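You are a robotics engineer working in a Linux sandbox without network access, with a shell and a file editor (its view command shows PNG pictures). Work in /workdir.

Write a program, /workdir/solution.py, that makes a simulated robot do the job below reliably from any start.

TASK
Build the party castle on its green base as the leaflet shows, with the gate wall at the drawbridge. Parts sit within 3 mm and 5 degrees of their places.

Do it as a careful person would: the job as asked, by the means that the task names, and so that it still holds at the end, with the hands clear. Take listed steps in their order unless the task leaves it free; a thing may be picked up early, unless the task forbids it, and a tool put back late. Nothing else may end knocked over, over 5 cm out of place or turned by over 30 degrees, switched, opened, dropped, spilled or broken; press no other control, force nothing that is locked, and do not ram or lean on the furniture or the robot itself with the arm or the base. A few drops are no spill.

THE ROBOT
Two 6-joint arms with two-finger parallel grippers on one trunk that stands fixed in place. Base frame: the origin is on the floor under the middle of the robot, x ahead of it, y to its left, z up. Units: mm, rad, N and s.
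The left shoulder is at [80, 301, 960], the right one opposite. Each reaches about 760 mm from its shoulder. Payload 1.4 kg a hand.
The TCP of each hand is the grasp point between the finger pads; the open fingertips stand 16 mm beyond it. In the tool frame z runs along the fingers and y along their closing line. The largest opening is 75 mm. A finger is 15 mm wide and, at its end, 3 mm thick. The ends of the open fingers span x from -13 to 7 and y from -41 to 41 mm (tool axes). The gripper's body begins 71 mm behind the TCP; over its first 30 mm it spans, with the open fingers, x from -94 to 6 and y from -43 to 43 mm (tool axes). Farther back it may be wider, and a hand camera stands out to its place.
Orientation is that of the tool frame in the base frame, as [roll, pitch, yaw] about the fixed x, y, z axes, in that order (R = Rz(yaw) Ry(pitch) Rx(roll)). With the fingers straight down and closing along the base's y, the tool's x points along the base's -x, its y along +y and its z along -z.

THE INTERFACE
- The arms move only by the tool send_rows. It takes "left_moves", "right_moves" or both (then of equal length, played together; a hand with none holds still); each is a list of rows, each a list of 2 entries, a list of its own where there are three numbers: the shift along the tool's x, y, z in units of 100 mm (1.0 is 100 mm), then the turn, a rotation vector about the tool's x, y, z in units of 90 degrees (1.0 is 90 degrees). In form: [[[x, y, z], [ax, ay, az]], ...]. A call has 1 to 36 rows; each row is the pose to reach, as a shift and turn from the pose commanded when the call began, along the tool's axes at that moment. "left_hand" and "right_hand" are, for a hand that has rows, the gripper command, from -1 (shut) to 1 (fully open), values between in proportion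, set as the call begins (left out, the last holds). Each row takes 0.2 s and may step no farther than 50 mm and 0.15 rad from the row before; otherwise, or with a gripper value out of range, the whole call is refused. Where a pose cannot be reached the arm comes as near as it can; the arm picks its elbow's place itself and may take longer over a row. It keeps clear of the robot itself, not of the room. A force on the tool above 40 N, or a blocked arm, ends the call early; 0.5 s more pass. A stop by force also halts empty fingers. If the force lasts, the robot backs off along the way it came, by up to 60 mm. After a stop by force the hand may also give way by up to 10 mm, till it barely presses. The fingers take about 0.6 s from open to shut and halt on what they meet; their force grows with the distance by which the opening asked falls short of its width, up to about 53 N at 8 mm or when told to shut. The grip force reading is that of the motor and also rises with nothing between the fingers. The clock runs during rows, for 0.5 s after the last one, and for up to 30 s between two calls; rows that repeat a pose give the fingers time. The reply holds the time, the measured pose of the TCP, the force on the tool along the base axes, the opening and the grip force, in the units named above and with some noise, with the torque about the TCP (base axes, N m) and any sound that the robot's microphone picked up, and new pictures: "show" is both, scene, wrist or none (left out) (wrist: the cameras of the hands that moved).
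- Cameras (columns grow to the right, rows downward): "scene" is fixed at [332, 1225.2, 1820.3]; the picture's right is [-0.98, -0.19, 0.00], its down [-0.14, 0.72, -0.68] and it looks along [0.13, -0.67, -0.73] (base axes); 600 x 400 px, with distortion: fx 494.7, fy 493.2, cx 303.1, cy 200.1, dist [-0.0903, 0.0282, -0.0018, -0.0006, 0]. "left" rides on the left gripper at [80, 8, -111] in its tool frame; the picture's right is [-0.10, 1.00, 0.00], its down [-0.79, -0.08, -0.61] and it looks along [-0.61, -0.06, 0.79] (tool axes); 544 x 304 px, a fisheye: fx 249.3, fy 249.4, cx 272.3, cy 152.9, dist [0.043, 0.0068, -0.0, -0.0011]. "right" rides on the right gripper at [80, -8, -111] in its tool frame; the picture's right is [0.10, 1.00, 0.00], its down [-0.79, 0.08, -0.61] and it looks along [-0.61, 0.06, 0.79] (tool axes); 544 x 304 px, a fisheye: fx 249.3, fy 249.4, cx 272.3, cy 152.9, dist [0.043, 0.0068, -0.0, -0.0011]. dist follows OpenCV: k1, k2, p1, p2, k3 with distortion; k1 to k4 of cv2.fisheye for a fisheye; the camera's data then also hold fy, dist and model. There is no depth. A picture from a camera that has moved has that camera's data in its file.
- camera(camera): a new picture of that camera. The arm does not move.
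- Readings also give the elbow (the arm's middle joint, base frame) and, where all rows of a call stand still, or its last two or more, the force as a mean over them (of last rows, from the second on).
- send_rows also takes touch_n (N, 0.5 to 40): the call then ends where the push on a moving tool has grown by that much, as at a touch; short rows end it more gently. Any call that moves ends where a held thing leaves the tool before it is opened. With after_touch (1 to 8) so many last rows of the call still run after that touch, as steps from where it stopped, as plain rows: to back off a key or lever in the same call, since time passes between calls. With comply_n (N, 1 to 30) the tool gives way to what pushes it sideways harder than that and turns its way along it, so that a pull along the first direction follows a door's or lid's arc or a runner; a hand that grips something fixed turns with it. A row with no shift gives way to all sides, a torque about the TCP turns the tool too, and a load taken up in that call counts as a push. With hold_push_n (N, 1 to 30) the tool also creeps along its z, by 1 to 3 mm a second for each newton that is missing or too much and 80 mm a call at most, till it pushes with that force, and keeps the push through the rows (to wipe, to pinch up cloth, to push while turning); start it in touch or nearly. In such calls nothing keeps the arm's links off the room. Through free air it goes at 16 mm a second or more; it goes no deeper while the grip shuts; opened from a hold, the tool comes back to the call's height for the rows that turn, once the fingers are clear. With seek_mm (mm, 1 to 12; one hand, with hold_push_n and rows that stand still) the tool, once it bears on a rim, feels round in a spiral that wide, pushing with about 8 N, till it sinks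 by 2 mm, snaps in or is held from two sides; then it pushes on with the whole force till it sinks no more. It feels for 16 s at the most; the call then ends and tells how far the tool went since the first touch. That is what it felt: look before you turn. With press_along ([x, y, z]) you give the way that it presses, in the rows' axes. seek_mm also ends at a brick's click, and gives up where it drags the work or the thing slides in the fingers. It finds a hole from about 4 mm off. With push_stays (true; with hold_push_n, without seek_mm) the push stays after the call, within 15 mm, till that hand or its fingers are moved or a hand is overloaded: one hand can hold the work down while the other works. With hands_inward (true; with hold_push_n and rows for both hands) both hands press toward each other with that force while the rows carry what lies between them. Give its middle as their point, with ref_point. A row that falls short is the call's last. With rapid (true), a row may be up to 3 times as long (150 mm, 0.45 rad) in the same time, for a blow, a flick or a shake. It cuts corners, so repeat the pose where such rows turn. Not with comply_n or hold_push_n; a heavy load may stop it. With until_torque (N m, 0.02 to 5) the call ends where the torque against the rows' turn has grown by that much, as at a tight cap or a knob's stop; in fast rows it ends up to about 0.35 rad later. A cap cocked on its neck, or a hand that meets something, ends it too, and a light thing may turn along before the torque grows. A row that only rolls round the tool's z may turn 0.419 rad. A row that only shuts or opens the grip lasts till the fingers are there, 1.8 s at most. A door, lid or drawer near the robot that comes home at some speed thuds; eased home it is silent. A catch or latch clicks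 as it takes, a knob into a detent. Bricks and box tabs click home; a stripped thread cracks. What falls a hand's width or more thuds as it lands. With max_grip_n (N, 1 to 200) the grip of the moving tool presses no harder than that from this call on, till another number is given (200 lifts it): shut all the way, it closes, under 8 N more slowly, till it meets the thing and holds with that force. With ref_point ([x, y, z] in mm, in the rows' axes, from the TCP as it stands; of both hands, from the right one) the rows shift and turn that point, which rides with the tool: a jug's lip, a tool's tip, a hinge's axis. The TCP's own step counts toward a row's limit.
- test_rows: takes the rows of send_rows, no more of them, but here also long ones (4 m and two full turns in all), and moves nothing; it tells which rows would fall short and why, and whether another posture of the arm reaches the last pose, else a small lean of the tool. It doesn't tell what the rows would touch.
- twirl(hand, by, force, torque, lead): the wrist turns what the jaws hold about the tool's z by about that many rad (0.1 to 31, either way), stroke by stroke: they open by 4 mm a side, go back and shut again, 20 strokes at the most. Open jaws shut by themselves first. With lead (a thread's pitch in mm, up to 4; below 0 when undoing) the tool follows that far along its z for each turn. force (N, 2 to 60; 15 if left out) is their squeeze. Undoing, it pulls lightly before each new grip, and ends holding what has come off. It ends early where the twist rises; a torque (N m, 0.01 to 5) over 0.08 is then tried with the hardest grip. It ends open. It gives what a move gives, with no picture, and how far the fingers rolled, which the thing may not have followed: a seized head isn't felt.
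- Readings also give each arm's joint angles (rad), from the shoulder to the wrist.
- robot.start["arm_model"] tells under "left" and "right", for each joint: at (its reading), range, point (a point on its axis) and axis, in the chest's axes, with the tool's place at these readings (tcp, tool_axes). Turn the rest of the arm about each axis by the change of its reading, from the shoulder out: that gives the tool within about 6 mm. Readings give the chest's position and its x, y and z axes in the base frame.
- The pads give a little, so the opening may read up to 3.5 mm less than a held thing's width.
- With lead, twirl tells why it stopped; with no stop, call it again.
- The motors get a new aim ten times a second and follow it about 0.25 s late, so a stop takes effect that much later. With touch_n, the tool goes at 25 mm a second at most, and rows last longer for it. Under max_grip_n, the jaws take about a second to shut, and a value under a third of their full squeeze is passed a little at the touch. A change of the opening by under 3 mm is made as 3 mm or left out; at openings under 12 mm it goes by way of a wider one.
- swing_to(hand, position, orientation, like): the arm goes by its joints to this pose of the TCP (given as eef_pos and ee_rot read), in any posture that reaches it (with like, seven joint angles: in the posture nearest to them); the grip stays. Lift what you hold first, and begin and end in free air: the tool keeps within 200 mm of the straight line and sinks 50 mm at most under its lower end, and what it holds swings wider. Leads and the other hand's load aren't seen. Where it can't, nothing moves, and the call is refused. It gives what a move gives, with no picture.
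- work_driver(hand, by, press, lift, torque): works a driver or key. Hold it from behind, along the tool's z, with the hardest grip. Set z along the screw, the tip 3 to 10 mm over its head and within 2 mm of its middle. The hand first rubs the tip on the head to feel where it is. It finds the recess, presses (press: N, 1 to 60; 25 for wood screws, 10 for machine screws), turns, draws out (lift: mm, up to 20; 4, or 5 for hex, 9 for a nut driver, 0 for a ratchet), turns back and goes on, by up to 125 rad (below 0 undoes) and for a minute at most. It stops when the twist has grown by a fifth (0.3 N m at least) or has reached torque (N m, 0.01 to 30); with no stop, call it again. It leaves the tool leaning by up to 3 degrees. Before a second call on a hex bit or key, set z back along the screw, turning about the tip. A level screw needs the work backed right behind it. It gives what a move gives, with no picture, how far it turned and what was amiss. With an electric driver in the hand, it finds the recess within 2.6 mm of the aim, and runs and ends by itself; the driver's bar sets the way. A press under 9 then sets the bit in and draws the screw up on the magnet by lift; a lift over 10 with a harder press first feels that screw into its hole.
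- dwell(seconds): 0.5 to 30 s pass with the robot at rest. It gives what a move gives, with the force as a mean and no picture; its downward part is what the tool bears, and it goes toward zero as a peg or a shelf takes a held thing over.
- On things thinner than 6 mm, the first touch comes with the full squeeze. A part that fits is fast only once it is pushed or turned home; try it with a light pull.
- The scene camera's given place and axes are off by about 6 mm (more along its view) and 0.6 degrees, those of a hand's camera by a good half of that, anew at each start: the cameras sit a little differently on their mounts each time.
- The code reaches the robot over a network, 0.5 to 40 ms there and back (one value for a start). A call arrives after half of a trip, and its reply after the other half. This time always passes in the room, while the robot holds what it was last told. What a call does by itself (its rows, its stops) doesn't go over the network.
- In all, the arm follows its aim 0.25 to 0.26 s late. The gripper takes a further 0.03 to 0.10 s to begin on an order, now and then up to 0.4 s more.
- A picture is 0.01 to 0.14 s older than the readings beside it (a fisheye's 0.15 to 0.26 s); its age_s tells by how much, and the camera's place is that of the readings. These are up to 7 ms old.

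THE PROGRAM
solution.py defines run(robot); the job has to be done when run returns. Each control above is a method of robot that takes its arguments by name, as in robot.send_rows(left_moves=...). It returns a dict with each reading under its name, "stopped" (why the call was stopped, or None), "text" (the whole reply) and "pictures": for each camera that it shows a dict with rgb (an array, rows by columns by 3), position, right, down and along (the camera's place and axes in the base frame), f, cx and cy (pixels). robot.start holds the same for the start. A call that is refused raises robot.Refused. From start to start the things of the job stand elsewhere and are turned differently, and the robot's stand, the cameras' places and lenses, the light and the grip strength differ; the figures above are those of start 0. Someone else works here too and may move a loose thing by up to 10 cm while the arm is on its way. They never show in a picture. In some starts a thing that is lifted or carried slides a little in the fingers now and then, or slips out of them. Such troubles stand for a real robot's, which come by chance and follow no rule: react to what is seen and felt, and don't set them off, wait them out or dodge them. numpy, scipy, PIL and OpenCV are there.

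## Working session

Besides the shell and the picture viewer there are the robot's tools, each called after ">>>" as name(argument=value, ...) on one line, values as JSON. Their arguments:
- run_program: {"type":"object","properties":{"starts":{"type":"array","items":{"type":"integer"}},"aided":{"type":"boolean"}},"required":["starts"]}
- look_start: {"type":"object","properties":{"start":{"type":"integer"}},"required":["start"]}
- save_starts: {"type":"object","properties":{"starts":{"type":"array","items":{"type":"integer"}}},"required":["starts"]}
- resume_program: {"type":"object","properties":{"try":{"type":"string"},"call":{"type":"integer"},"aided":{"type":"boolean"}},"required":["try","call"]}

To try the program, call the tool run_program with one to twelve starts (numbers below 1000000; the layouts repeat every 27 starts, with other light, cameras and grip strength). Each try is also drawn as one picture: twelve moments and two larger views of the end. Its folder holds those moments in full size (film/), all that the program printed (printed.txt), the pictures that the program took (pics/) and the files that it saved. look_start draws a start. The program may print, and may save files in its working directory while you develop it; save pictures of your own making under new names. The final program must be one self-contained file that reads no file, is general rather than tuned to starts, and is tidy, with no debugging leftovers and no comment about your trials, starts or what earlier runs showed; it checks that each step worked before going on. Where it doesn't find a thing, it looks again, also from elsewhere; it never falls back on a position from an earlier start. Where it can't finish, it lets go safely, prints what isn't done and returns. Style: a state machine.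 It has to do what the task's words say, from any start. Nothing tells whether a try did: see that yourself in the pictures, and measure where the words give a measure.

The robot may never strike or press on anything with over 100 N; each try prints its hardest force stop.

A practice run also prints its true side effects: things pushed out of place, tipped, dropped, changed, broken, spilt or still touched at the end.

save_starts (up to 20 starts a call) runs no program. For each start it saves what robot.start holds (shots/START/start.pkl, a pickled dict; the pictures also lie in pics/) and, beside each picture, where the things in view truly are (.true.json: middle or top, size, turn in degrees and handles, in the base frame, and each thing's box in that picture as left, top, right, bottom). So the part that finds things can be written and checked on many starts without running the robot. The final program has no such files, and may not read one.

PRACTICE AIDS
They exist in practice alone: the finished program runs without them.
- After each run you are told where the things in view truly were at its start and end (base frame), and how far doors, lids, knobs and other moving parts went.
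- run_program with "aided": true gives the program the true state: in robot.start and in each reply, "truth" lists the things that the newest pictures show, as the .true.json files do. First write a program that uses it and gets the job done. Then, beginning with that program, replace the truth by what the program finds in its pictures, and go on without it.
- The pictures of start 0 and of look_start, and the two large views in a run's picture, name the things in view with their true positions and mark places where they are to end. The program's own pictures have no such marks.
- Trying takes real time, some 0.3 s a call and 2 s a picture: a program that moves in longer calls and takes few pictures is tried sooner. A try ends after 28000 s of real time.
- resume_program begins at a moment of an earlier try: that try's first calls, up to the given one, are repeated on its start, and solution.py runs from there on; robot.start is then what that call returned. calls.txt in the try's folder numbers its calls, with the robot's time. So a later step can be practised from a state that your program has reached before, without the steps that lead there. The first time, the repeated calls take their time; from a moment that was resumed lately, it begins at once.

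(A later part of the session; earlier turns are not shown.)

```bash
cd /workdir; cat src/c_vision.py
```

```text
# ---------------------------------------------------------------- pictures and fitting


def ramp(values, level, width):
    return np.clip((values - level) / width + 0.5, 0, 1)


def likeness(colours, paint):
    """How much colours look like a paint (a row of PAINT_TABLE, or one for each), from 0 to 1."""
    red, blue, least, most, stray, darkest, brightest = np.moveaxis(paint, -1, 0)
    logs = np.log(np.maximum(colours, 0) + 4)
    a, b = logs[..., 0] - logs[..., 1], logs[..., 2] - logs[..., 1]
    size = np.hypot(red, blue)
    depth, aside = (a * red + b * blue) / size, abs(a * blue - b * red) / size
    light = (colours[..., 0] + colours[..., 1] + colours[..., 2]) / 3
    soft = 0.04 + 0.2 * size
    return (ramp(depth, least * size, soft) * ramp(-depth, -most * size, soft) * ramp(-aside, -stray, 0.7 * stray)
            * ramp(light, darkest, 20) * ramp(-light, -brightest, 30))


class Body:
    """A shape, or a camera, at a pose."""

    def __init__(self, pose, shape=None):
        self.pose, self.shape = pose, shape

    def hides(self, eye, points, grow=0.0):
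        back = inverse(self.pose)
        return self.shape.hides(apply(back, eye), apply(back, points), grow)


def camera_pose(picture):
    left, _, right = np.linalg.svd(np.array([picture["right"], picture["down"], picture["along"]], float).T)
    return frame(picture["position"], left @ right)


class View(Body):
    """A hand camera's picture, balanced on the gripper's grey."""

    def __init__(self, picture, pose):
        super().__init__(pose)
        rgb = np.asarray(picture["rgb"], np.float32)
        self.size = np.array(rgb.shape[1::-1])
        self.focal = np.array([picture["f"], picture["fy"]])
        self.middle = np.array([picture["cx"], picture["cy"]])
        self.lens = np.asarray(picture["dist"], float)
        grey = rgb[-22:-4, 215:330].mean((0, 1)) + 4
        self.image = cv2.GaussianBlur(rgb * (grey.mean() / grey), (0, 0), 0.6)
        self.screens = []  # bodies that hide things in this picture alone, such as the hands

    def stretch(self, angle):
        square = angle * angle
        return 1 + square * (self.lens[0] + square * (self.lens[1] + square * (self.lens[2] + square * self.lens[3])))

    def project(self, points):
        local = (np.asarray(points, float) - self.pose[:3, 3]) @ self.pose[:3, :3]
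        radius = np.hypot(local[..., 0], local[..., 1]) + 1e-9
        angle = np.minimum(np.arctan2(radius, local[..., 2]), 1.6)
        return local[..., :2] * (angle * self.stretch(angle) / radius)[..., None] * self.focal + self.middle

    def local_rays(self, pixels):
        flat = (np.asarray(pixels, float) - self.middle) / self.focal
        radius = angle = norm(flat) + 1e-12
        for _ in range(5):
            angle = radius / self.stretch(angle)
        return np.concatenate([flat * (np.sin(angle) / radius)[..., None], np.cos(angle)[..., None]], -1)

    def rays(self, pixels):
        return self.local_rays(pixels) @ self.pose[:3, :3].T

    def on_level(self, pixels, height):
        rays = self.rays(pixels)
        return self.pose[:3, 3] + rays * ((height - self.pose[2, 3]) / np.minimum(rays[..., 2], -1e-3))[..., None]

    def contains(self, pixels, border=3):
        inside = ((pixels > border) & (pixels < self.size - 1 - border)).all(-1)
        return inside & (norm(pixels - self.middle) < 1.08 * self.focal[0])

    def colours(self, pixels):
        pixels = np.asarray(pixels, np.float32)
        return cv2.remap(self.image, pixels[..., 0], pixels[..., 1], cv2.INTER_CUBIC, borderMode=cv2.BORDER_REPLICATE)

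    def unhidden(self, points, others, grow=2.0):
        """Which points are in the picture with none of the other bodies in front."""
        seen = self.contains(self.project(points))
        eye = self.pose[:3, 3]
        short = points - unit(points - eye) * 2 * grow
        for body in itertools.chain(self.screens, others):
            if seen.any():
                seen[seen] = ~body.hides(eye, short[seen], grow)
        return seen


class Sighting:
    """The edges of one body in one picture: where they should be, and where they are found."""

    def __init__(self, view, body, others=()):
        self.view, self.body = view, body
        eye = apply(inverse(body.pose), view.pose[:3, 3])
        edges = body.shape.visible_edges(eye)
        seen = view.unhidden(apply(body.pose, edges[0]), [other for other in others if other is not body])
        self.points, self.directions, self.outward, self.paints = (values[seen] for values in edges)
        self.found = np.zeros(len(self.points), bool)
        self.normals = np.zeros((len(self.points), 3))

    def search(self, reach):
        """Looks across each edge, up to `reach` pixels to either side, for the step in colour that belongs to it."""
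        if not len(self.points):
            return
        view, pose = self.view, self.body.pose
        pixels, ahead, outside = view.project(apply(pose, [self.points, self.points + 0.1 * self.directions,
                                                           self.points + 0.1 * self.outward]))
        tangent = unit(ahead - pixels)
        across = tangent[:, ::-1] * [1, -1]
        across *= np.sign(((outside - pixels) * across).sum(1))[:, None]
        steps = np.arange(-reach - 2.5, reach + 2.6, 0.5)
        lines = pixels[:, None] + steps[:, None] * across[:, None]
        colours = (view.colours(lines + 0.6 * tangent[:, None]) + view.colours(lines - 0.6 * tangent[:, None])) / 2
        slope = norm(colours[:, 2:] - colours[:, :-2])[:, 3:-3]
        inner, outer, steps = colours[:, :-8], colours[:, 8:], steps[4:-4]
        inside, beyond = self.paints[:, :1], self.paints[:, 1:]
        fitting = np.where(beyond == OUTLINE, 1 - 0.7 * likeness(outer, PAINT_TABLE[inside]),
                           np.where(beyond == DARKER, ramp(inner[..., 1] / (outer[..., 1] + 1), 1.1, 0.12),
                                    0.3 + 0.7 * likeness(outer, PAINT_TABLE[beyond])))
        merit = likeness(inner, PAINT_TABLE[inside]) * fitting * np.minimum(slope / 12, 1)
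        peaks = (slope[:, 1:-1] >= slope[:, 2:]) & (slope[:, 1:-1] > slope[:, :-2]) & (merit[:, 1:-1] > 0.2)
        merit = merit[:, 1:-1] * peaks * np.exp(-(steps[1:-1] / (reach + 1)) ** 2)
        rows, best = np.arange(len(merit)), merit.argmax(1) + 1
        before, peak, after = (slope[rows, best + k] for k in (-1, 0, 1))
        offset = steps[best] + 0.25 * (before - after) / np.minimum(before - 2 * peak + after, -1e-6)
        edge = pixels + across * np.clip(offset, -reach - 1, reach + 1)[:, None]
        self.found = (merit[rows, best - 1] > 0) & view.contains(edge)
        rays = view.local_rays(edge)
        normals = unit(cross(rays, view.local_rays(edge + tangent)))
        self.normals = normals * np.sign((normals * (view.local_rays(edge + across) - rays)).sum(1))[:, None]

    def misses(self):
        """The misses in pixels at the edges found, and how they change with steps of the body and of the camera."""
        points = apply(self.body.pose, self.points[self.found])
        rays = points - self.view.pose[:3, 3]
        normals = self.normals[self.found] @ self.view.pose[:3, :3].T * (self.view.focal[0] / norm(rays))[:, None]
        return ((normals * rays).sum(1), np.hstack([normals, cross(points - self.body.pose[:3, 3], normals)]),
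                -np.hstack([normals, cross(rays, normals)]))

    def agreeing(self, limit=1.0):
        return int((abs(self.misses()[0]) < limit).sum())


def spread(shift, angle):
    """The weight matrix for standard errors in mm and in degrees, each one number or three."""
    return np.diag(np.concatenate([np.broadcast_to(shift, 3), np.broadcast_to(angle, 3) * DEG]) ** -2.0)


class Belief:
    """What is known of a body's pose beforehand, by itself or relative to another body."""

    def __init__(self, body, weight, pose=None, anchor=None):
        self.body, self.weight, self.anchor = body, weight, anchor
        self.pose = body.pose if pose is None else pose

    def miss(self):
        """The miss, and how it changes with a step of each body that it ties."""
        if self.anchor is None:
            return difference(self.body.pose, self.pose), [(self.body, np.eye(6))]
        lever = -np.eye(6)
        lever[:3, 3:] = cross(np.eye(3), self.body.pose[:3, 3] - self.anchor.pose[:3, 3])
        return difference(self.body.pose, self.anchor.pose @ self.pose), [(self.body, np.eye(6)), (self.anchor, lever)]


def adjust(sightings, beliefs, scale):
    """Moves the bodies that have beliefs so that the edges found fit best; returns each one's covariance."""
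    bodies = list(dict.fromkeys(belief.body for belief in beliefs))
    slots = {body: slice(6 * i, 6 * i + 6) for i, body in enumerate(bodies)}
    for _ in range(3):
        normal, gradient = np.zeros((6 * len(bodies),) * 2), np.zeros(6 * len(bodies))
        terms = []
        for belief in beliefs:
            miss, slopes = belief.miss()
            terms.append((miss, [(body, slope, belief.weight @ slope) for body, slope in slopes]))
        for sighting in sightings:
            miss, by_body, by_view = sighting.misses()
            weight = (1 / (1 + (miss / scale) ** 2) / (1.5 * scale) ** 2)[:, None]
            terms.append((miss, [(sighting.body, by_body, weight * by_body), (sighting.view, by_view, weight * by_view)]))
        for miss, slopes in terms:
            slopes = [entry for entry in slopes if entry[0] in slots]
            for body, _, weighted in slopes:
                gradient[slots[body]] += weighted.T @ miss
                for other, slope, _ in slopes:
                    normal[slots[body], slots[other]] += weighted.T @ slope
        covariance = np.linalg.inv(normal)
        step = -covariance @ gradient
        for body, slot in slots.items():
            body.pose = nudge(body.pose, step[slot])
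    return {body: covariance[slot, slot] for body, slot in slots.items()}


def fit(views, bodies, beliefs, others=(), reaches=(8, 4, 2, 1.5)):
    """Fits bodies (and cameras) to pictures, from coarse to fine; returns the sightings and the covariances."""
    everything = list(dict.fromkeys([*bodies, *others]))
    for stage, reach in enumerate(reaches):
        if stage == 0 or reaches[stage - 1] > 3:
            sightings = [Sighting(view, body, everything) for view in views for body in bodies]
        for sighting in sightings:
            sighting.search(reach)
        covariances = adjust(sightings, beliefs, max(0.35, reach / 4))
    return sightings, covariances
```

```bash
cd /workdir; cat src/d_arm.py src/e_calibration.py
```

```text
# ---------------------------------------------------------------- the arms' build

SIDES = {"left": 1, "right": -1}
SHOULDER_OUT, UPPER_ARM, FOREARM, ELBOW_BEND, WRIST_DROP = 20.0, 264.0, math.hypot(245, 60), math.atan2(60, 245), 74.0
WRIST_TO_TCP = np.array([44.0, 0.0, 166.3])
LOWEST = np.array([-2.583, -1.536, 0.035, -1.536, 0.035, -2.059])
HIGHEST = np.array([3.019, 2.059, 3.054, 1.536, 3.107, 2.059])
DOWN = np.diag([-1.0, 1.0, -1.0])
FULL_OPENING = 75.0


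def turns(axis, angles):
    """Rotation matrices about a base axis (0, 1 or 2), one for each angle."""
    i, j = (axis + 1) % 3, (axis + 2) % 3
    matrices = np.zeros(np.shape(angles) + (3, 3))
    matrices[..., axis, axis] = 1
    matrices[..., i, i] = matrices[..., j, j] = np.cos(angles)
    matrices[..., j, i] = np.sin(angles)
    matrices[..., i, j] = -np.sin(angles)
    return matrices


def tool_axes(heading, tilt):
    """Fingers leaning out from straight down by `tilt`, toward `heading`."""
    return turns(2, heading) @ turns(1, -np.asarray(tilt)) @ DOWN


def hub(sign):
    return np.array([60.0, 300.0 * sign, 960.0])


def links(sign, joints):
    """The tool's pose and the places of shoulder, elbow, wrist pitch and wrist roll, for one or many postures."""
    q = np.moveaxis(np.asarray(joints, float), -1, 0)
    swing = turns(2, -sign * q[0])
    pitched = swing @ turns(1, q[1] + q[2] + q[3] - math.pi)
    shoulder = hub(sign) + SHOULDER_OUT * swing[..., 0]
    elbow = shoulder + UPPER_ARM * (swing @ turns(1, q[1]))[..., 2]
    pitch = elbow + FOREARM * (swing @ turns(1, q[1] + q[2] - ELBOW_BEND))[..., 2]
    roll = pitch - WRIST_DROP * pitched[..., 2]
    tool = np.zeros(q.shape[1:] + (4, 4))
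    tool[..., :3, :3] = pitched @ turns(0, sign * (q[4] - math.pi / 2)) @ turns(2, sign * q[5]) @ DOWN
    tool[..., :3, 3] = roll + tool[..., :3, :3] @ WRIST_TO_TCP
    tool[..., 3, 3] = 1
    return tool, np.stack([shoulder, elbow, pitch, roll], -2)


def forward(sign, joints):
    return links(sign, joints)[0]


def backward(sign, tool):
    """The joint angles for one or many tool poses; NaN where the arm is too short."""
    axes = tool[..., :3, :3]
    roll = tool[..., :3, 3] - axes @ WRIST_TO_TCP - hub(sign)
    swing = np.arctan2(roll[..., 1], roll[..., 0])
    local = turns(2, -swing) @ axes @ DOWN
    pitch = np.arctan2(local[..., 0, 2], local[..., 2, 2])
    out = np.hypot(roll[..., 0], roll[..., 1]) - SHOULDER_OUT + WRIST_DROP * np.sin(pitch)
    up = roll[..., 2] + WRIST_DROP * np.cos(pitch)
    cosine = (out * out + up * up - UPPER_ARM ** 2 - FOREARM ** 2) / (2 * UPPER_ARM * FOREARM)
    bend = np.where(abs(cosine) < 1, np.arccos(np.clip(cosine, -1, 1)), np.nan)
    shoulder = np.arctan2(out, up) - np.arctan2(FOREARM * np.sin(bend), UPPER_ARM + FOREARM * np.cos(bend))
    elbow = bend + ELBOW_BEND
    return np.stack([-sign * swing, shoulder, elbow, pitch + math.pi - shoulder - elbow,
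                     sign * np.arcsin(np.clip(-local[..., 1, 2], -1, 1)) + math.pi / 2,
                     sign * np.arctan2(local[..., 1, 0], local[..., 1, 1])], -1)


def leeway(joints):
    """How far postures are from joint limits, a straight elbow and a locked wrist, in rad; negative if out of reach."""
    lowest = LOWEST + [0, 0, ELBOW_BEND + 0.15, 0, 0.2, 0]
    highest = HIGHEST - [0, 0, 0, 0, 0.2, 0]
    return np.nan_to_num(np.minimum(joints - lowest, highest - joints).min(-1), nan=-1.0)


def weight_torques(sign, joints):
    """Roughly the torque that the arm's own weight puts on each joint, in N m."""
    tool, places = links(sign, joints)
    shoulder, elbow, pitch, roll = np.moveaxis(places, -2, 0)
    fingers, level = tool[..., :3, 2], turns(2, -sign * np.asarray(joints)[..., 0])[..., 1]
    masses = [(1.2, (shoulder + elbow) / 2), (0.8, (elbow + pitch) / 2), (0.45, (pitch + roll) / 2),
              (1.1, roll + 58 * fingers)]
    hinges = [(shoulder, level), (elbow, level), (pitch, level), (roll, sign * cross(level, unit(pitch - roll)))]
    torques = [sum(-9.81e-3 * mass * cross(axis, middle - place)[..., 2] for mass, middle in masses[i:])
               for i, (place, axis) in enumerate(hinges)]
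    return np.stack([0 * torques[0], *torques, 0 * torques[0]], -1)


def finger_solids(sign, opening):
    """One finger, from sections at its depths: (z, far edge's x, pad's recess, thickness)."""
    sections = [(16, -5.8, -0.2, 2.75), (-11.2, -29.7, 0.93, 7.5), (-30, -46.3, 1.7, 15.25), (-51, -65, 2.5, 23.9),
                (-72, -94, 2.5, 24.5)]
    rings = [[(x, sign * (opening / 2 + y), z) for x, y in ((6.15, recess), (6.15, thick), (far, recess), (far, recess + 1))]
             for z, far, recess, thick in sections]
    heel = [(x, sign * (opening / 2 + y), z) for x in (6.15, -48) for y in (2.5, 24) for z in (-54, -72)]
    return [Solid(rings[0] + rings[1], "black"), Solid(rings[1] + rings[2], "black"),
            Solid(rings[2] + rings[3]), Solid(rings[3] + rings[4] + heel)]


@functools.lru_cache(maxsize=None)
def hand_shape(opening):
    """The gripper in its tool frame, open by so many (whole) mm."""
    rails = box((-94, 6), (-43, 43), (-101, -73))
    rack = box((-10, 6), (-41, 41), (-76, -62))
    return Shape([*finger_solids(1, opening), *finger_solids(-1, opening), rails, rack], spacing=2.0)


# ---------------------------------------------------------------- calibration

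TABLE = 730.0
BASE_TOP = TABLE + BASE_HEIGHT
PLAY = np.array([3.2, 0, 0, 0, 0.7, 0.6]) * 1e-3  # backlash of the joints that carry no weight
GIVE = np.array([0, 0.085, 0.06, 0.06, 0.06, 0.06])  # share of a motor's strain that its gear takes up
SAG = np.array([0, 1.15, 0, 9.0, 11.0, 0]) * 1e-3  # rad for each N m


class Calibration:
    """How an arm's true joint angles differ from its readings, and where its camera sits on the hand."""

    # How large each error is likely to be: joint offsets, sag, the hand's seat on the arm, the arm's on the trunk.
    SPREAD = np.array([0.012, 0.01, 0.01, 0.05, 0.04, 0.04] + [4e-4, 1e-3, 3e-3, 3e-3]
                      + [1.0, 1.2, 1.2, 0.003, 0.008, 0.008] + [12, 5, 3, 0.003, 0.015, 0.002])

    def __init__(self, sign, mount):
        self.sign, self.mount = sign, mount
        self.set(np.zeros(len(self.SPREAD)))

    def set(self, values):
        self.values = values
        self.offsets, self.sag = values[:6], SAG + np.concatenate([[0], values[6:10], [0]])
        self.seat = nudge(np.eye(4), values[10:16])
        self.root = nudge(frame(hub(self.sign)), values[16:]) @ frame(-hub(self.sign))

    def forward(self, joints):
        return self.root @ forward(self.sign, joints) @ self.seat

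    def backward(self, tool):
        return backward(self.sign, inverse(self.root) @ tool @ inverse(self.seat))

    def bias(self, joints):
        return self.offsets + self.sag * weight_torques(self.sign, joints)

    def true_joints(self, read, strain):
        """`strain` is how far each motor's aim lies beyond its reading."""
        return read + self.bias(read) - PLAY * np.tanh(strain / 0.004) - GIVE * strain

    def camera(self, read, strain):
        return self.forward(self.true_joints(read, strain)) @ self.mount


Fix = collections.namedtuple("Fix", "calibration read strain from_base root_weight")


def base_fix(calibration, view, base, covariance):
    """What a picture tells of the camera's place over the base."""
    weight = np.linalg.inv(covariance + np.linalg.inv(spread(0.35, 0.08)))
    return Fix(calibration, view.read, view.strain, inverse(base.pose) @ view.pose, np.linalg.cholesky(weight).T)


def calibrate(calibrations, fixes, base):
    """Finds the arms' errors and the base's place that agree best with all the fixes; returns each fix's miss."""
    size, start = len(Calibration.SPREAD), base.pose
    groups = [[fix for fix in fixes if fix.calibration is calibration] for calibration in calibrations]

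    def misses(values):
        base.pose = standing(*start[:2, 3] + 30 * values[:2], BASE_TOP, yaw_of(start) + 0.2 * values[2])
        rows = []
        for calibration, own, scaled in zip(calibrations, groups, values[3:].reshape(-1, size)):
            calibration.set(scaled * Calibration.SPREAD)
            if own:
                cameras = calibration.camera(np.array([fix.read for fix in own]), np.array([fix.strain for fix in own]))
                rows += [fix.root_weight @ difference(camera, base.pose @ fix.from_base) for fix, camera in zip(own, cameras)]
        return np.concatenate(rows)

    values = np.concatenate([np.zeros(3)] + [calibration.values / Calibration.SPREAD for calibration in calibrations])
    for _ in range(5):
        miss = misses(values)
        slope = np.array([misses(values + step) - miss for step in 1e-3 * np.eye(len(values))]).T * 1e3
        sizes = norm(miss.reshape(-1, 6))
        weighted = slope / np.repeat(1 + (sizes / max(4, 2 * np.median(sizes))) ** 2, 6)[:, None]
        values = values - np.linalg.solve(weighted.T @ slope + np.eye(len(values)), weighted.T @ miss + values)
    return norm(misses(values).reshape(-1, 6))
```

```bash
cd /workdir; cat src/f_driver.py dev/rec.py dev/m_cal.py dev/lib.py
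```

```text
# ---------------------------------------------------------------- driving an arm

DRAG = np.array([9.5, 26.0, 17.0, 17.0, 17.0, 15.0]) * 1e-3  # how far a moving joint trails its aim
DROOP = np.array([0.0, 3.0, 4.0, 0.0, 0.0, 0.0]) * 1e-3  # how far it hangs beyond its aim in the mean
ROW_LIMIT, ROW_SHIFT, ROW_TURN = 36, 48.0, 0.14


class Stopped(Exception):
    """A move ended early, at a force or because the held part left the fingers."""


class Arm:
    """One arm with its gripper and camera. Postures are true joint angles unless they are named `read` or `aim`."""

    def __init__(self, robot, side):
        self.robot, self.side, self.sign = robot, side, SIDES[side]
        self.note(robot.start)
        self.aim = self.read
        self.given_mount = inverse(forward(self.sign, self.read)) @ camera_pose(robot.start["pictures"][side])
        self.calibration = Calibration(self.sign, self.given_mount)
        self.way = np.zeros(6)  # which way each joint moved last

    def note(self, reply):
        self.reply = reply
        axes = Rotation.from_euler("xyz", reply[self.side + "_ee_rot"]).as_matrix()
        self.read = backward(self.sign, frame(reply[self.side + "_eef_pos"], axes))
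        self.opening = min(max(reply[self.side + "_grip_width"], 0.0), FULL_OPENING)

    @property
    def strain(self):
        return np.clip(self.aim - self.read, -2 * DRAG, 2 * DRAG)

    @property
    def joints(self):
        return self.calibration.true_joints(self.read, self.strain)

    @property
    def tool(self):
        return self.calibration.forward(self.joints)

    def synchronise(self):
        """Makes the pose that the robot is commanded to known, by commanding the one it stands at."""
        tool = forward(self.sign, self.read)
        self.aim = self.read
        self.note(self.robot.swing_to(hand=self.side, position=tool[:3, 3].tolist(),
                                      orientation=Rotation.from_matrix(tool[:3, :3]).as_euler("xyz").tolist()))

    def send(self, aims, opening=None, **options):
        """Plays motor aims as rows, filling in more where a step is too long."""
        filled, last = [], self.aim
        for aim in aims:
            step = difference(forward(self.sign, aim), forward(self.sign, last))
            count = math.ceil(max(1.0, 1.04 * norm(step[:3]) / ROW_SHIFT, 1.04 * norm(step[3:]) / ROW_TURN))
            filled += [last + (aim - last) * (k + 1) / count for k in range(count)]
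            last = aim
        if opening is not None:
            options[self.side + "_hand"] = float(np.clip(2 * opening / FULL_OPENING - 1, -1, 1))
        for first in range(0, len(filled), ROW_LIMIT):
            batch = np.array(filled[first:first + ROW_LIMIT])
            steps = inverse(forward(self.sign, self.aim)) @ forward(self.sign, batch)
            rows = [[(step[:3, 3] / 100).tolist(), (rotvec(step[:3, :3]) / (math.pi / 2)).tolist()] for step in steps]
            self.note(self.robot.send_rows(**{self.side + "_moves": rows}, **options))
            self.aim = batch[-1]
            if self.reply["stopped"]:
                self.aim = self.read
                raise Stopped(self.reply["stopped"])

    def aim_for(self, joints, way=0.0):
        """The motor aims that bring the joints to these angles when they come moving in this way (-1 to 1 each)."""
        return joints - self.calibration.bias(joints) - DROOP + DRAG * way

    def follow(self, postures, pace=40.0, settle=2, **options):
        """Goes through postures at about `pace` mm a row, easing in and out and leading each joint by its drag."""
        path = np.array([self.joints, *postures])
        fine = np.vstack([np.linspace(a, b, 8, endpoint=False) for a, b in zip(path, path[1:])] + [path[-1]])
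        tools = forward(self.sign, fine)
        angles = np.arccos(np.clip(((tools[1:, :3, :3] * tools[:-1, :3, :3]).sum((1, 2)) - 1) / 2, -1, 1))
        lengths = np.concatenate([[0], np.cumsum(np.maximum(norm(np.diff(tools[:, :3, 3], axis=0)), 340 * angles) + 1e-9)])
        count = math.ceil(lengths[-1] / pace + 1.01)
        speeds = np.minimum(1, 0.4 * np.minimum(np.arange(count) + 1.5, np.arange(count, 0, -1)))
        reached = np.cumsum(speeds) / speeds.sum() * lengths[-1]
        rows = np.stack([np.interp(reached, lengths, angle) for angle in fine.T], -1)
        ways = np.clip(np.diff(rows, axis=0, prepend=path[:1]) / 6e-4, -1, 1)
        self.way = ways[-1]
        aims = list(self.aim_for(rows, ways))
        self.send(aims + aims[-1:] * settle + [self.aim_for(rows[-1], 0.6 * self.way)], **options)

    def grip(self, opening, rows=4, **options):
        self.send([self.aim] * rows, opening, **options)

    def look(self):
        picture = self.robot.camera(camera=self.side)["pictures"][self.side]
        return self.view(picture)

    def view(self, picture):
        self.read = backward(self.sign, camera_pose(picture) @ inverse(self.given_mount))
        view = View(picture, self.calibration.camera(self.read, self.strain))
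        view.arm, view.read, view.strain, view.opening = self, self.read, self.strain, self.opening
        return view


# dev only
import pickle, time
np.set_printoptions(precision=2, suppress=True, linewidth=200)
class Recorder:
    def __init__(s, robot):
        s.robot=robot; s.Refused=robot.Refused; s.start=robot.start; s.log=[('start',{},s.strip(robot.start))]; s.notes=[]
    def strip(s,r):
        r=dict(r); r['pictures']={k:{a:b for a,b in p.items() if a!='rgb'} for k,p in r.get('pictures',{}).items()}; return r
    def __getattr__(s,name):
        def call(**kw):
            try: r=getattr(s.robot,name)(**kw)
            except s.Refused as e:
                s.log.append((name,kw,{'refused':str(e)})); raise
            s.log.append((name,kw,s.strip(r))); return r
        return call
    def save(s): pickle.dump((s.log,s.notes),open('log.pkl','wb'))


def run(robot):
    rec=Recorder(robot); rng=np.random.default_rng(1)
    b=[t for t in robot.start['truth'] if t['name']=='castle base'][0]; c=np.array(b['centre'])+[0,0,9]
    try:
        for side in SIDES:
            arm=Arm(rec,side); arm.synchronise(); home=arm.joints; n=0
            while n<26:
                tilt=rng.uniform(-15,55)*DEG; head=rng.uniform(-110,110)*DEG
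                R=tool_axes(head,tilt)@rotation(X*rng.uniform(-.4,.4))
                cam=frame(axes=R)@arm.given_mount
                ray=cam[:3,:3]@unit(np.array([rng.uniform(-.7,.7),rng.uniform(-.4,0),1]))
                T=frame(c-ray*rng.uniform(170,380)-cam[:3,3],R); q=backward(arm.sign,T)
                if leeway(q)<.1 or T[2,3]<(890 if T[1,3]>170 else 850) or (T@arm.given_mount)[2,3]<900 or arm.sign*T[1,3]<-80 or T[0,3]<230: continue
                P=forward(arm.sign,np.linspace(arm.joints,q,12))
                if (P[:,2,3]<np.where(P[:,1,3]>170,885,845)).any(): continue
                n+=1; q0=arm.joints
                arm.follow([q]); v=arm.look()
                rec.notes.append(dict(side=side,read=v.read,strain=v.strain,want=q,frm=q0,way=arm.way,aim=arm.aim,mount=arm.given_mount,base=b))
            arm.follow([home])
    finally: rec.save()
from scipy.optimize import least_squares
import glob,os,pickle,json,time,sys
for _f in sorted(glob.glob('/workdir/src/[a-y]_*.py')): exec(compile(open(_f).read(),_f,'exec'),globals())
np.set_printoptions(precision=2,suppress=True,linewidth=200)
def oldviews(run):
    L=pickle.load(open(f'/workdir/runs/{run}/log.pkl','rb')); out=[]
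    for r in L:
        for h,p in r['pictures'].items():
            if h=='scene' or h+'_eef_pos' not in r: continue
            v=View(p,camera_pose(p)); v.hand=h; v.reply=r; v.rgb=p['rgb']
            v.tool=frame(r[h+'_eef_pos'],Rotation.from_euler('xyz',r[h+'_ee_rot']).as_matrix()); out.append(v)
    return out
def overlay(v,sightings,sc=2,box=None,lim=1.0):
    im=cv2.resize(np.clip(v.image,0,255).astype(np.uint8),None,fx=sc,fy=sc,interpolation=cv2.INTER_CUBIC)
    P=[]
    for s in sightings:
        if s.view is not v or not len(s.points): continue
        uv=(v.project(apply(s.body.pose,s.points))+.5)*sc-.5; m=np.full(len(uv),np.nan); m[s.found]=s.misses()[0]; P.append(uv)
        for u,e in zip(uv,m):
            c=(255,0,0) if np.isnan(e) else (255,255,0) if abs(e)>lim else (0,255,255)
            x,y=int(round(u[0])),int(round(u[1])); im[max(y,0):y+1+(sc>2),max(x,0):x+1+(sc>2)]=c
    if box and P:
        P=np.vstack(P); c=(P.min(0)+P.max(0))/2; im=cv2.getRectSubPix(im,(box,box),(int(c[0]),int(c[1])))
    return im[::-1,::-1].copy()
def sheet(ims,cols,out='/workdir/viz/a.png',labels=None):
    H=max(i.shape[0] for i in ims);W=max(i.shape[1] for i in ims)
    ims=[cv2.copyMakeBorder(i,0,H-i.shape[0],0,W-i.shape[1],0) for i in ims]
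    for k,i in enumerate(ims): cv2.putText(i,str(labels[k] if labels else k),(3,14),0,.5,(255,255,0),1)
    while len(ims)%cols: ims.append(np.zeros_like(ims[0]))
    cv2.imwrite(out,np.vstack([np.hstack(ims[i:i+cols]) for i in range(0,len(ims),cols)])[:,:,::-1])
def truth_pose(t):
    k={'castle base':'base','castle tower':'tower','castle wall':'wall','gate wall':'gate','castle flag':'flag','tower roof':'blue roof' if t['centre'][1]>0 else 'purple roof'}.get(t['name'])
    if k is None: return None,None
    T=standing(*t['centre'],t['yaw']*DEG)
    return k,T@frame(-SHAPES[k].centre)
def oldcal(run,base,idx=None,verbose=True):
    V=oldviews(run);cal={};fixes=[]
    for h,s in SIDES.items():
        U=[v for v in V if v.hand==h];g=inverse(U[0].tool)@U[0].pose
        d=pickle.load(open(f"/workdir/shots/{run.split('start')[1]}/start.pkl",'rb'))
        v0=View(d['pictures'][h],g);hand=Body(np.eye(4),hand_shape(75))
        fit([v0],[hand],[Belief(v0,spread(3,.35))],reaches=(12,8,4,2,1.5));cal[h]=Calibration(s,v0.pose)
        for v in U:
            v.read=backward(s,v.pose@inverse(g));v.strain=np.clip(backward(s,frame(*v.reply['cmd'][h]))-v.read,-.03,.03);v.cal=cal[h]
    def place(v):
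        v.pose=v.cal.camera(v.read,v.strain);v.screens=[Body(v.pose@inverse(v.cal.mount),hand_shape(round(max(0,v.reply[v.hand+'_grip_width']))))]
    for it in range(2):
        fixes=[]
        for v in V:
            place(v);S,C=fit([v],[base],[Belief(v,spread(15,4))],reaches=(25,15,8,4,2,1.5) if it==0 else (8,4,2,1.5))
            if S[0].agreeing()>150 and S[0].agreeing()>.75*len(S[0].points): fixes.append(base_fix(v.cal,v,base,C[v]))
        t=time.process_time();m=calibrate(list(cal.values()),fixes,base)
        if verbose: print(len(fixes),'rms',m.std(),base.pose[:3,3],yaw_of(base.pose)/DEG,time.process_time()-t)
    for v in V: place(v)
    if verbose:
        for c in cal.values(): print(c.offsets*1000,c.sag*1000,c.values[10:13],c.values[13:]*1000)
        E=np.array([difference(f.calibration.camera(f.read,f.strain),base.pose@f.from_base) for f in fixes]);print(E.std(0)*[1,1,1,57,57,57])
    return V,cal
def loadrun(run):
    log,notes=pickle.load(open(f'/workdir/runs/{run}/log.pkl','rb'))
    files={c:sorted(glob.glob(f'/workdir/runs/{run}/pics/*_{c}.png'),key=lambda f:int(os.path.basename(f).split('_')[0])) for c in('left','right','scene')}
    for name,kw,r in log:
        for c,p in r.get('pictures',{}).items(): p['file']=files[c].pop(0) if files[c] else None
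    return log,notes
def withrgb(p): return dict(p,rgb=cv2.imread(p['file'])[:,:,::-1].copy())
```

View /workdir/start0/pics/000_scene.png

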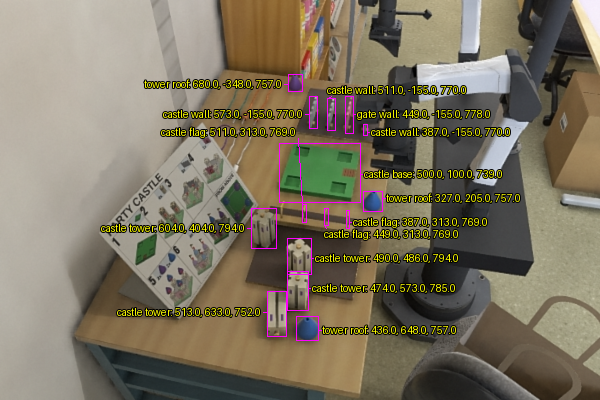

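```bash
cd /workdir; cat tr.py; python3 - <<'E'
import json,glob
for s in (0,7):
    for f in sorted(glob.glob(f'shots/{s}/pics/*scene*.true.json')+glob.glob(f'shots/{s}/*scene*.true.json')):
        d=json.load(open(f)); print(f)
        for t in (d if isinstance(d,list) else d['things']): print({k:v for k,v in t.items() if k!='box'})
        break
E
ls runs runs/010*; ls shots/0 shots/0/*
```

```text
import json,sys,pickle
for s in range(27):
    T={}
    for c in ['scene','left','right']:
        for t in json.load(open(f'shots/{s}/pics/000_{c}.true.json'))['things']:
            T[(t['name'],tuple(t['centre']))]=t
    d=pickle.load(open(f'shots/{s}/start.pkl','rb'))
    print('==',s,'chest',d['chest position'],'scene',d['pictures']['scene']['position'], 'L',d['left_eef_pos'],'R',d['right_eef_pos'])
    by={}
    for k in sorted(T): by.setdefault(k[0],[]).append(T[k])
    for n,l in by.items():
        print('  ',n,l[0]['size'],' | '.join('%d,%d,%d y%d t%d'%(*t['centre'],t['yaw'],t['tilt']) for t in l))
shots/0/pics/000_scene.true.json
{'name': 'castle base', 'centre': [500.0, 100.0, 739.0], 'size': [210.0, 220.0, 18.0], 'yaw': -90.0, 'tilt': 0, 'foot_top_z': [730.0, 748.0]}
{'name': 'castle tower', 'centre': [474.0, 573.0, 785.0], 'size': [44.0, 44.0, 110.0], 'yaw': 91.0, 'tilt': 0, 'foot_top_z': [730.0, 840.0]}
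{'name': 'castle wall', 'centre': [511.0, -155.0, 770.0], 'size': [106.0, 6.0, 62.0], 'yaw': -90.0, 'tilt': 0, 'foot_top_z': [739.0, 801.0]}
{'name': 'tower roof', 'centre': [436.0, 648.0, 757.0], 'size': [54.0, 54.0, 54.0], 'yaw': 170.0, 'tilt': 0, 'foot_top_z': [730.0, 784.0]}
{'name': 'castle flag', 'centre': [387.0, 313.0, 769.0], 'size': [37.0, 5.0, 62.0], 'yaw': -90.0, 'tilt': 3, 'foot_top_z': [737.0, 801.0]}
{'name': 'castle tower', 'centre': [490.0, 486.0, 794.0], 'size': [44.0, 44.0, 110.0], 'yaw': 140.0, 'tilt': 0, 'foot_top_z': [739.0, 849.0]}
{'name': 'castle wall', 'centre': [387.0, -155.0, 770.0], 'size': [106.0, 6.0, 62.0], 'yaw': -90.0, 'tilt': 0, 'foot_top_z': [739.0, 801.0]}
{'name': 'tower roof', 'centre': [402.0, -300.0, 766.0], 'size': [54.0, 54.0, 54.0], 'yaw': -147.0, 'tilt': 0, 'foot_top_z': [739.0, 793.0]}
{'name': 'castle flag', 'centre': [449.0, 313.0, 769.0], 'size': [37.0, 5.0, 62.0], 'yaw': -90.0, 'tilt': 3, 'foot_top_z': [737.0, 801.0]}
{'name': 'castle tower', 'centre': [513.0, 633.0, 752.0], 'size': [44.0, 44.0, 110.0], 'yaw': 13.0, 'tilt': 90, 'foot_top_z': [730.0, 774.0]}
{'name': 'castle wall', 'centre': [573.0, -155.0, 770.0], 'size': [106.0, 6.0, 62.0], 'yaw': -90.0, 'tilt': 0, 'foot_top_z': [739.0, 801.0]}
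{'name': 'tower roof', 'centre': [680.0, -348.0, 757.0], 'size': [54.0, 54.0, 54.0], 'yaw': -140.0, 'tilt': 0, 'foot_top_z': [730.0, 784.0]}
{'name': 'castle flag', 'centre': [511.0, 313.0, 769.0], 'size': [37.0, 5.0, 62.0], 'yaw': -90.0, 'tilt': 3, 'foot_top_z': [737.0, 801.0]}
{'name': 'castle tower', 'centre': [604.0, 404.0, 794.0], 'size': [44.0, 44.0, 110.0], 'yaw': -18.0, 'tilt': 0, 'foot_top_z': [739.0, 849.0]}
{'name': 'gate wall', 'centre': [449.0, -155.0, 778.0], 'size': [106.0, 6.0, 78.0], 'yaw': -90.0, 'tilt': 0, 'foot_top_z': [739.0, 817.0]}
{'name': 'tower roof', 'centre': [327.0, 205.0, 757.0], 'size': [54.0, 54.0, 54.0], 'yaw': -148.0, 'tilt': 0, 'foot_top_z': [730.0, 784.0]}
shots/7/pics/000_scene.true.json
{'name': 'castle base', 'centre': [489.0, 43.0, 739.0], 'size': [210.0, 220.0, 18.0], 'yaw': -130.0, 'tilt': 0, 'foot_top_z': [730.0, 748.0]}
{'name': 'castle tower', 'centre': [569.0, 388.0, 794.0], 'size': [44.0, 44.0, 110.0], 'yaw': -88.0, 'tilt': 0, 'foot_top_z': [739.0, 849.0]}
{'name': 'castle wall', 'centre': [522.0, -220.0, 770.0], 'size': [106.0, 6.0, 62.0], 'yaw': -95.0, 'tilt': 0, 'foot_top_z': [739.0, 801.0]}
{'name': 'tower roof', 'centre': [590.0, 589.0, 757.0], 'size': [54.0, 54.0, 54.0], 'yaw': -94.0, 'tilt': 0, 'foot_top_z': [730.0, 784.0]}
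{'name': 'castle flag', 'centre': [387.0, 263.0, 769.0], 'size': [37.0, 5.0, 62.0], 'yaw': -90.0, 'tilt': 3, 'foot_top_z': [737.0, 801.0]}
{'name': 'castle tower', 'centre': [485.0, 365.0, 794.0], 'size': [44.0, 44.0, 110.0], 'yaw': -94.0, 'tilt': 0, 'foot_top_z': [739.0, 849.0]}
{'name': 'castle wall', 'centre': [399.0, -209.0, 770.0], 'size': [106.0, 6.0, 62.0], 'yaw': -95.0, 'tilt': 0, 'foot_top_z': [739.0, 801.0]}
{'name': 'tower roof', 'centre': [420.0, -346.0, 766.0], 'size': [54.0, 54.0, 54.0], 'yaw': -95.0, 'tilt': 0, 'foot_top_z': [739.0, 793.0]}
{'name': 'castle flag', 'centre': [449.0, 263.0, 769.0], 'size': [37.0, 5.0, 62.0], 'yaw': -90.0, 'tilt': 3, 'foot_top_z': [737.0, 801.0]}
{'name': 'castle tower', 'centre': [456.0, 602.0, 785.0], 'size': [44.0, 44.0, 110.0], 'yaw': 8.0, 'tilt': 0, 'foot_top_z': [730.0, 840.0]}
{'name': 'castle wall', 'centre': [584.0, -225.0, 770.0], 'size': [106.0, 6.0, 62.0], 'yaw': -95.0, 'tilt': 0, 'foot_top_z': [739.0, 801.0]}
{'name': 'tower roof', 'centre': [530.0, -389.0, 766.0], 'size': [54.0, 54.0, 54.0], 'yaw': -68.0, 'tilt': 0, 'foot_top_z': [739.0, 793.0]}
{'name': 'castle flag', 'centre': [511.0, 263.0, 769.0], 'size': [37.0, 5.0, 62.0], 'yaw': -90.0, 'tilt': 3, 'foot_top_z': [737.0, 801.0]}
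{'name': 'castle tower', 'centre': [678.0, 523.0, 785.0], 'size': [44.0, 44.0, 110.0], 'yaw': -163.0, 'tilt': 0, 'foot_top_z': [730.0, 840.0]}
{'name': 'gate wall', 'centre': [461.0, -214.0, 778.0], 'size': [106.0, 6.0, 78.0], 'yaw': -95.0, 'tilt': 0, 'foot_top_z': [739.0, 817.0]}
{'name': 'tower roof', 'centre': [325.0, 339.0, 763.0], 'size': [54.0, 54.0, 54.0], 'yaw': -145.0, 'tilt': 15, 'foot_top_z': [727.0, 799.0]}
runs:
003_start0
004_start0
005_start0
006_start0
006_start27
007_start0
008_start3
009_start7
010_start0
010_start3
010_start35
010_start7

runs/010_start0:
calls.txt
film
film.png
log.pkl
pics
printed.txt
solution.py

runs/010_start3:
calls.txt
film
film.png
log.pkl
pics
printed.txt
solution.py

runs/010_start35:
calls.txt
film
film.png
log.pkl
pics
printed.txt
solution.py

runs/010_start7:
calls.txt
film
film.png
log.pkl
pics
printed.txt
solution.py
shots/0/start.pkl

shots/0:
pics
start.pkl

shots/0/pics:
000_left.json
000_left.png
000_left.true.json
000_right.json
000_right.png
000_right.true.json
000_scene.json
000_scene.png
000_scene.true.json
```

```bash
cd /workdir; head -5 runs/010_start7/calls.txt | cut -c1-200; tail -2 runs/010_start7/calls.txt| cut -c1-200; cat dev/t8.py; cat dev/t5.py; python3 - <<'E'
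import pickle
log,notes=pickle.load(open('runs/010_start7/log.pkl','rb'))
print(len(log)); print(log[2][2]['text']); print(log[2][2].keys())
E
```

```text
1 0.8 s swing_to
2 4.7 s send_rows
3 4.8 s camera
4 10.3 s send_rows
5 10.3 s camera
107 181.2 s camera
108 183.9 s send_rows
from lib import *
T={}
for c in ['scene','left','right']:
    for t in json.load(open(f'../shots/7/pics/000_{c}.true.json'))['things']: T[t['name'],tuple(t['centre'])]=t
parts=[]
for t in T.values():
    k,P=truth_pose(t)
    if k and k!='base':

        b=Body(P,SHAPES[k]);b.kind=k;b.P=P;parts.append(b)
base=Body(standing(489,43,748,-130*DEG),SHAPES['base']);base.kind='base'
# calibrated views from the random calibration run + close-ups
log,notes=loadrun('010_start7');pics=[list(r['pictures'].values())[0] for n,k,r in log if n=='camera'];out=pickle.load(open('cal.pkl','rb'))
cal={h:Calibration(SIDES[h],out['010_start7',h][0]) for h in SIDES}
fixes=[Fix(cal[h],d['read'],d['strain'],inverse(base.pose)@d['pose'],d['rw']) for h in SIDES for d in out['010_start7',h][1]]
P0=base.pose;m=calibrate(list(cal.values()),fixes,base);print(m.round(1),difference(base.pose,P0))
for c in cal.values(): c.root=P0@inverse(base.pose)@c.root
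base.pose=P0
V=oldviews('009_start7')
for v in V:
    s=SIDES[v.hand];g=[n for n in notes if n['side']==v.hand][0]['mount'];v.read=backward(s,v.pose@inverse(g));v.strain=np.clip(backward(s,frame(*v.reply['cmd'][v.hand]))-v.read,-.03,.03);v.op=0
for n,p in zip(notes,pics):
    v=View(withrgb(p),None);v.hand=n['side'];v.read=n['read'];v.strain=n['strain'];v.op=75;V.append(v)
for v in V:
    v.pose=v.p0=cal[v.hand].camera(v.read,v.strain);v.screens=[Body(v.pose@inverse(cal[v.hand].mount),hand_shape(v.op))]
B=[Belief(v,spread(1.5,.3)) for v in V]+[Belief(b,spread([2,2,.3 if abs(b.P[2,3]-735)>2 and b.kind!='flag' else 3],[10,10,10] if b.kind=='blue roof' and b.P[0,3]<330 else [3,3,3] if b.kind in('flag','wall','gate') else [.1,.1,3])) for b in parts]
t=time.time();S,C=fit(V,[base]+parts,B,reaches=(8,4,2,1.5));print(time.time()-t)
for b in parts: print(b.kind,b.P[:3,3],difference(b.pose,b.P)*[1,1,1,57,57,57],sum(s.agreeing() for s in S if s.body is b),sum(len(s.points) for s in S if s.body is b))
print(np.array([difference(v.pose,v.p0)*[1,1,1,57,57,57] for v in V[:20]]).std(0))
def pick(i,kind): return max([s for s in S if s.view is V[i] and s.body.kind.endswith(kind)],key=lambda s:np.ptp(V[i].project(apply(s.body.pose,s.points)),axis=0).prod() if len(s.points) else 0)
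sheet([overlay(V[i],[pick(i,k)],sc,520) for i,k,sc in [(0,'tower',3),(3,'tower',3),(5,'tower',3),(4,'flag',5),(7,'flag',5),(12,'roof',4),(14,'roof',3),(15,'wall',3),(16,'gate',3)]],3)
pickle.dump([(s.body.kind,s.points[s.found],s.directions[s.found],s.outward[s.found],s.paints[s.found],s.misses()[0],norm(apply(s.body.pose,s.points[s.found])-s.view.pose[:3,3])) for s in S],open('res.pkl','wb'))
from lib import *
out={}
for run in ['010_start0','010_start3','010_start7','010_start35']:
    log,notes=loadrun(run);pics=[list(r['pictures'].values())[0] for n,k,r in log if n=='camera']
    b=notes[0]['base'];base=Body(standing(*b['centre'][:2],748,b['yaw']*DEG),SHAPES['base'])
    for h,s in SIDES.items():
        N=[(n,p) for n,p in zip(notes,pics) if n['side']==h];g=N[0][0]['mount']
        V=[View(withrgb(p),g) for n,p in N];hand=Body(np.eye(4),hand_shape(75))
        fit(V[:8],[hand],[Belief(V[0],spread(3,.35))]+[Belief(v,spread(.001,.001),np.eye(4),V[0]) for v in V[1:8]],reaches=(12,8,4,2,1.5));mount=V[0].pose
        c=Calibration(s,mount)
        for it in range(2):
            data=[];corr=np.eye(4) if it==0 else corr
            for v,(n,p) in zip(V,N):
                v.read,v.strain=n['read'],n['strain'];v.pose=c.camera(v.read,v.strain)@corr;v.screens=[Body(v.pose@inverse(mount),hand_shape(75))]
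                S,C=fit([v],[base],[Belief(v,spread(15,4))],reaches=(25,15,8,4,2,1.5))
                if S[0].agreeing()>150 and S[0].agreeing()>.8*len(S[0].points): data.append(dict(n,pose=v.pose,rw=base_fix(c,v,base,C[v]).root_weight,S=S[0],view=v))
            corr=nudge(np.eye(4),np.median([difference(inverse(c.camera(d['read'],d['strain']))@d['pose'],np.eye(4)) for d in data],0))
        # focal check
        res=[]
        for k in (.99,.995,1,1.005,1.01):
            e=[]
            for d in data:
                v=d['view'];f0=v.focal;v.focal=f0*k;p0=v.pose;S,C=fit([v],[base],[Belief(v,spread(15,4))],reaches=(2,1.5));e.append(np.mean(np.minimum(S[0].misses()[0]**2,.25)));v.focal=f0;v.pose=p0
            res.append(np.mean(e)**.5)
        print(run,h,len(data),difference(mount,g),np.array(res)*100)
        for d in data: del d['S'],d['view']
        out[run,h]=(mount,data)
pickle.dump(out,open('cal.pkl','wb'))
109
clock: 4.7
left_eef_pos: [376.6, 191.2, 900.7]
left_ee_rot: [-3.059, 0.382, 1.653]
left_contact_force: [-3.5, 1.3, -0.9]
left_torque: [0.01, 0.03, 0.03]
left_grip_width: 74.9
left_finger_force: 0.0
left_joint angles: [0.258, 0.281, 0.0, 1.806, 1.004, 1.185, -1.236]
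left_elbow: [150.0, 276.0, 1214.0]
right_eef_pos: [314.7, -352.9, 946.9]
right_ee_rot: [-3.14, -0.017, 3.129]
right_contact_force: [0.3, -0.2, 0.7]
right_torque: [-0.02, -0.01, 0.01]
right_grip_width: 74.9
right_finger_force: 0.0
right_joint angles: [-0.175, 0.143, 0.0, 1.808, 1.208, 1.576, -0.162]
right_elbow: [117.2, -310.0, 1220.9]
left joints allow a turn about the tool's z of: [0.698, -3.491]
chest position: [-0.0, 0.1, 959.8]
chest axes: [[1.0, 0.0, 0.0], [0.0, 1.0, 0.0], [0.0, 0.0, 1.0]]
dict_keys(['stopped', 'text', 'clock', 'left_eef_pos', 'left_ee_rot', 'left_contact_force', 'left_torque', 'left_grip_width', 'left_finger_force', 'left_joint angles', 'left_elbow', 'right_eef_pos', 'right_ee_rot', 'right_contact_force', 'right_torque', 'right_grip_width', 'right_finger_force', 'right_joint angles', 'right_elbow', "left joints allow a turn about the tool's z of", 'chest position', 'chest axes', 'truth', 'pictures'])
```

```bash
cd /workdir; python3 - <<'E'
import json,pickle
short={'castle base':'B','castle tower':'T','castle wall':'W','gate wall':'G','tower roof':'R','castle flag':'F'}
for s in range(27):
    T={}
    for c in ['scene','left','right']:
        for t in json.load(open(f'shots/{s}/pics/000_{c}.true.json'))['things']: T[(t['name'],tuple(t['centre']))]=t
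    by={}
    for k in sorted(T): by.setdefault(short.get(k[0],k[0]),[]).append(T[k])
    b=by['B'][0]; w=sorted(by['W']+by['G'],key=lambda t:t['centre'][0]); f=by['F']
    print(s,'B %d,%d,y%d'%(*b['centre'][:2],b['yaw']),'G %d,%d,y%d'%(*by['G'][0]['centre'][:2],by['G'][0]['yaw']),'F%d %d,%d'%(len(f),*f[0]['centre'][:2]),'T',' '.join('%d,%d%s'%(*t['centre'][:2],'L%d'%t['yaw'] if t['tilt']>20 else '') for t in by['T']),'R',' '.join('%d,%d'%(*t['centre'][:2],) for t in by['R']),[k for k in by if len(k)>1])
E
```

```text
0 B 500,100,y-90 G 449,-155,y-90 F3 387,313 T 474,573 490,486 513,633L13 604,404 R 327,205 402,-300 436,648 680,-348 []
1 B 514,89,y-110 G 505,-154,y-89 F3 437,313 T 444,639 535,415 608,603 707,479 R 369,-176 370,339 400,-289 460,527 []
2 B 379,66,y-167 G 350,-205,y-87 F3 287,263 T 326,553 398,470 447,370 568,514 R 224,-200 226,262 260,456 329,-354 []
3 B 426,105,y-8 G 398,-171,y-93 F3 337,313 T 369,650 458,508 483,413 569,500 R 274,338 335,500 337,-278 434,-336 []
4 B 500,50,y-90 G 441,-212,y-93 F3 387,263 T 485,365 547,536 575,619 584,356 R 329,357 371,-309 406,455 667,-401 []
5 B 500,50,y-90 G 441,-199,y-78 F3 387,263 T 443,357 533,598 597,359 662,504 R 336,-333 343,198 377,525 486,-365 []
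6 B 475,27,y-166 G 455,-205,y-90 F3 397,233 T 320,586 383,535L32 461,315 680,438L-52 R 326,326 528,-342 572,582 701,-340 []
7 B 489,43,y-130 G 461,-214,y-95 F3 387,263 T 456,602 485,365 569,388 678,523 R 325,339 420,-346 530,-389 590,589 []
8 B 394,15,y-82 G 348,-236,y-96 F3 287,213 T 310,495 360,302 544,483 577,301L53 R 219,-251 285,315 429,404 456,-435 []
9 B 501,48,y71 G 439,-194,y-89 F3 387,263 T 448,581 488,463 541,358 655,601 R 381,-319 387,429 664,397 691,-371 []
10 B 490,54,y38 G 449,-205,y-90 F3 387,263 T 530,369 575,450 626,622 683,343 R 323,-262 374,578 385,424 485,-439 []
11 B 451,47,y78 G 440,-191,y-85 F3 387,263 T 378,547 481,400 527,569 678,501 R 323,387 342,-303 346,-421 679,384 []
12 B 365,21,y73 G 341,-243,y-90 F3 287,213 T 401,442 422,315 518,520L155 578,388 R 217,366 245,-346 398,589 448,-481 []
13 B 372,20,y-169 G 346,-254,y-88 F3 288,208 T 368,574 454,300 493,575 516,427 R 221,-247 251,316 430,-419 576,344 []
14 B 497,42,y-146 G 449,-205,y-90 F3 387,263 T 448,440 462,568 586,521 697,339L-84 R 354,489 359,-410 371,342 373,-317 []
15 B 400,0,y-90 G 357,-244,y-93 F3 288,196 T 380,304 409,409 488,297 488,520L101 R 249,-352 254,317 266,403 289,-464 []
16 B 361,-2,y74 G 358,-264,y-92 F3 287,213 T 381,535 386,402 434,323 505,526 R 245,383 323,-398 454,-440 573,378 []
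17 B 502,129,y-92 G 498,-135,y-73 F3 432,346 T 585,666L-9 600,454 658,631 726,571 R 389,452 416,-238 421,568 607,-283 []
18 B 481,93,y-2 G 507,-186,y-88 F3 426,271 T 527,371 651,583L169 724,443 742,303 R 374,-102 475,448 520,-432 639,356 []
19 B 452,17,y82 G 439,-215,y-87 F3 387,263 T 397,562 462,357 484,552 612,372 R 325,202 336,-328 524,-414 646,542 []
20 B 400,50,y-90 G 349,-205,y-90 F3 287,263 T 194,559L-136 356,357 505,432 579,561L141 R 219,225 262,-318 422,539 429,-417 []
21 B 450,100,y-90 G 399,-155,y-90 F3 337,313 T 353,443 404,633L0 565,451 592,609 R 289,218 297,604 342,-266 595,-356 []
22 B 500,100,y-90 G 445,-144,y-87 F3 387,313 T 485,415 533,607 662,428 667,524 R 337,222 360,-281 439,630 612,-374 []
23 B 427,34,y-67 G 399,-205,y-90 F3 337,263 T 370,590 414,454 471,342 566,384 R 347,-325 348,335 482,598 632,-382 []
24 B 419,110,y-10 G 399,-155,y-90 F3 337,313 T 430,387 442,526 527,538 657,355 R 272,441 370,-290 394,615 451,-378 []
25 B 505,53,y-104 G 486,-190,y-90 F3 437,263 T 483,582 535,365 659,361 716,561L149 R 367,460 433,-320 449,444 596,-410 []
26 B 400,100,y-90 G 349,-155,y-90 F3 287,313 T 351,648 393,475 507,609 570,414L-168 R 219,409 229,-143 259,-360 285,500 []
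```

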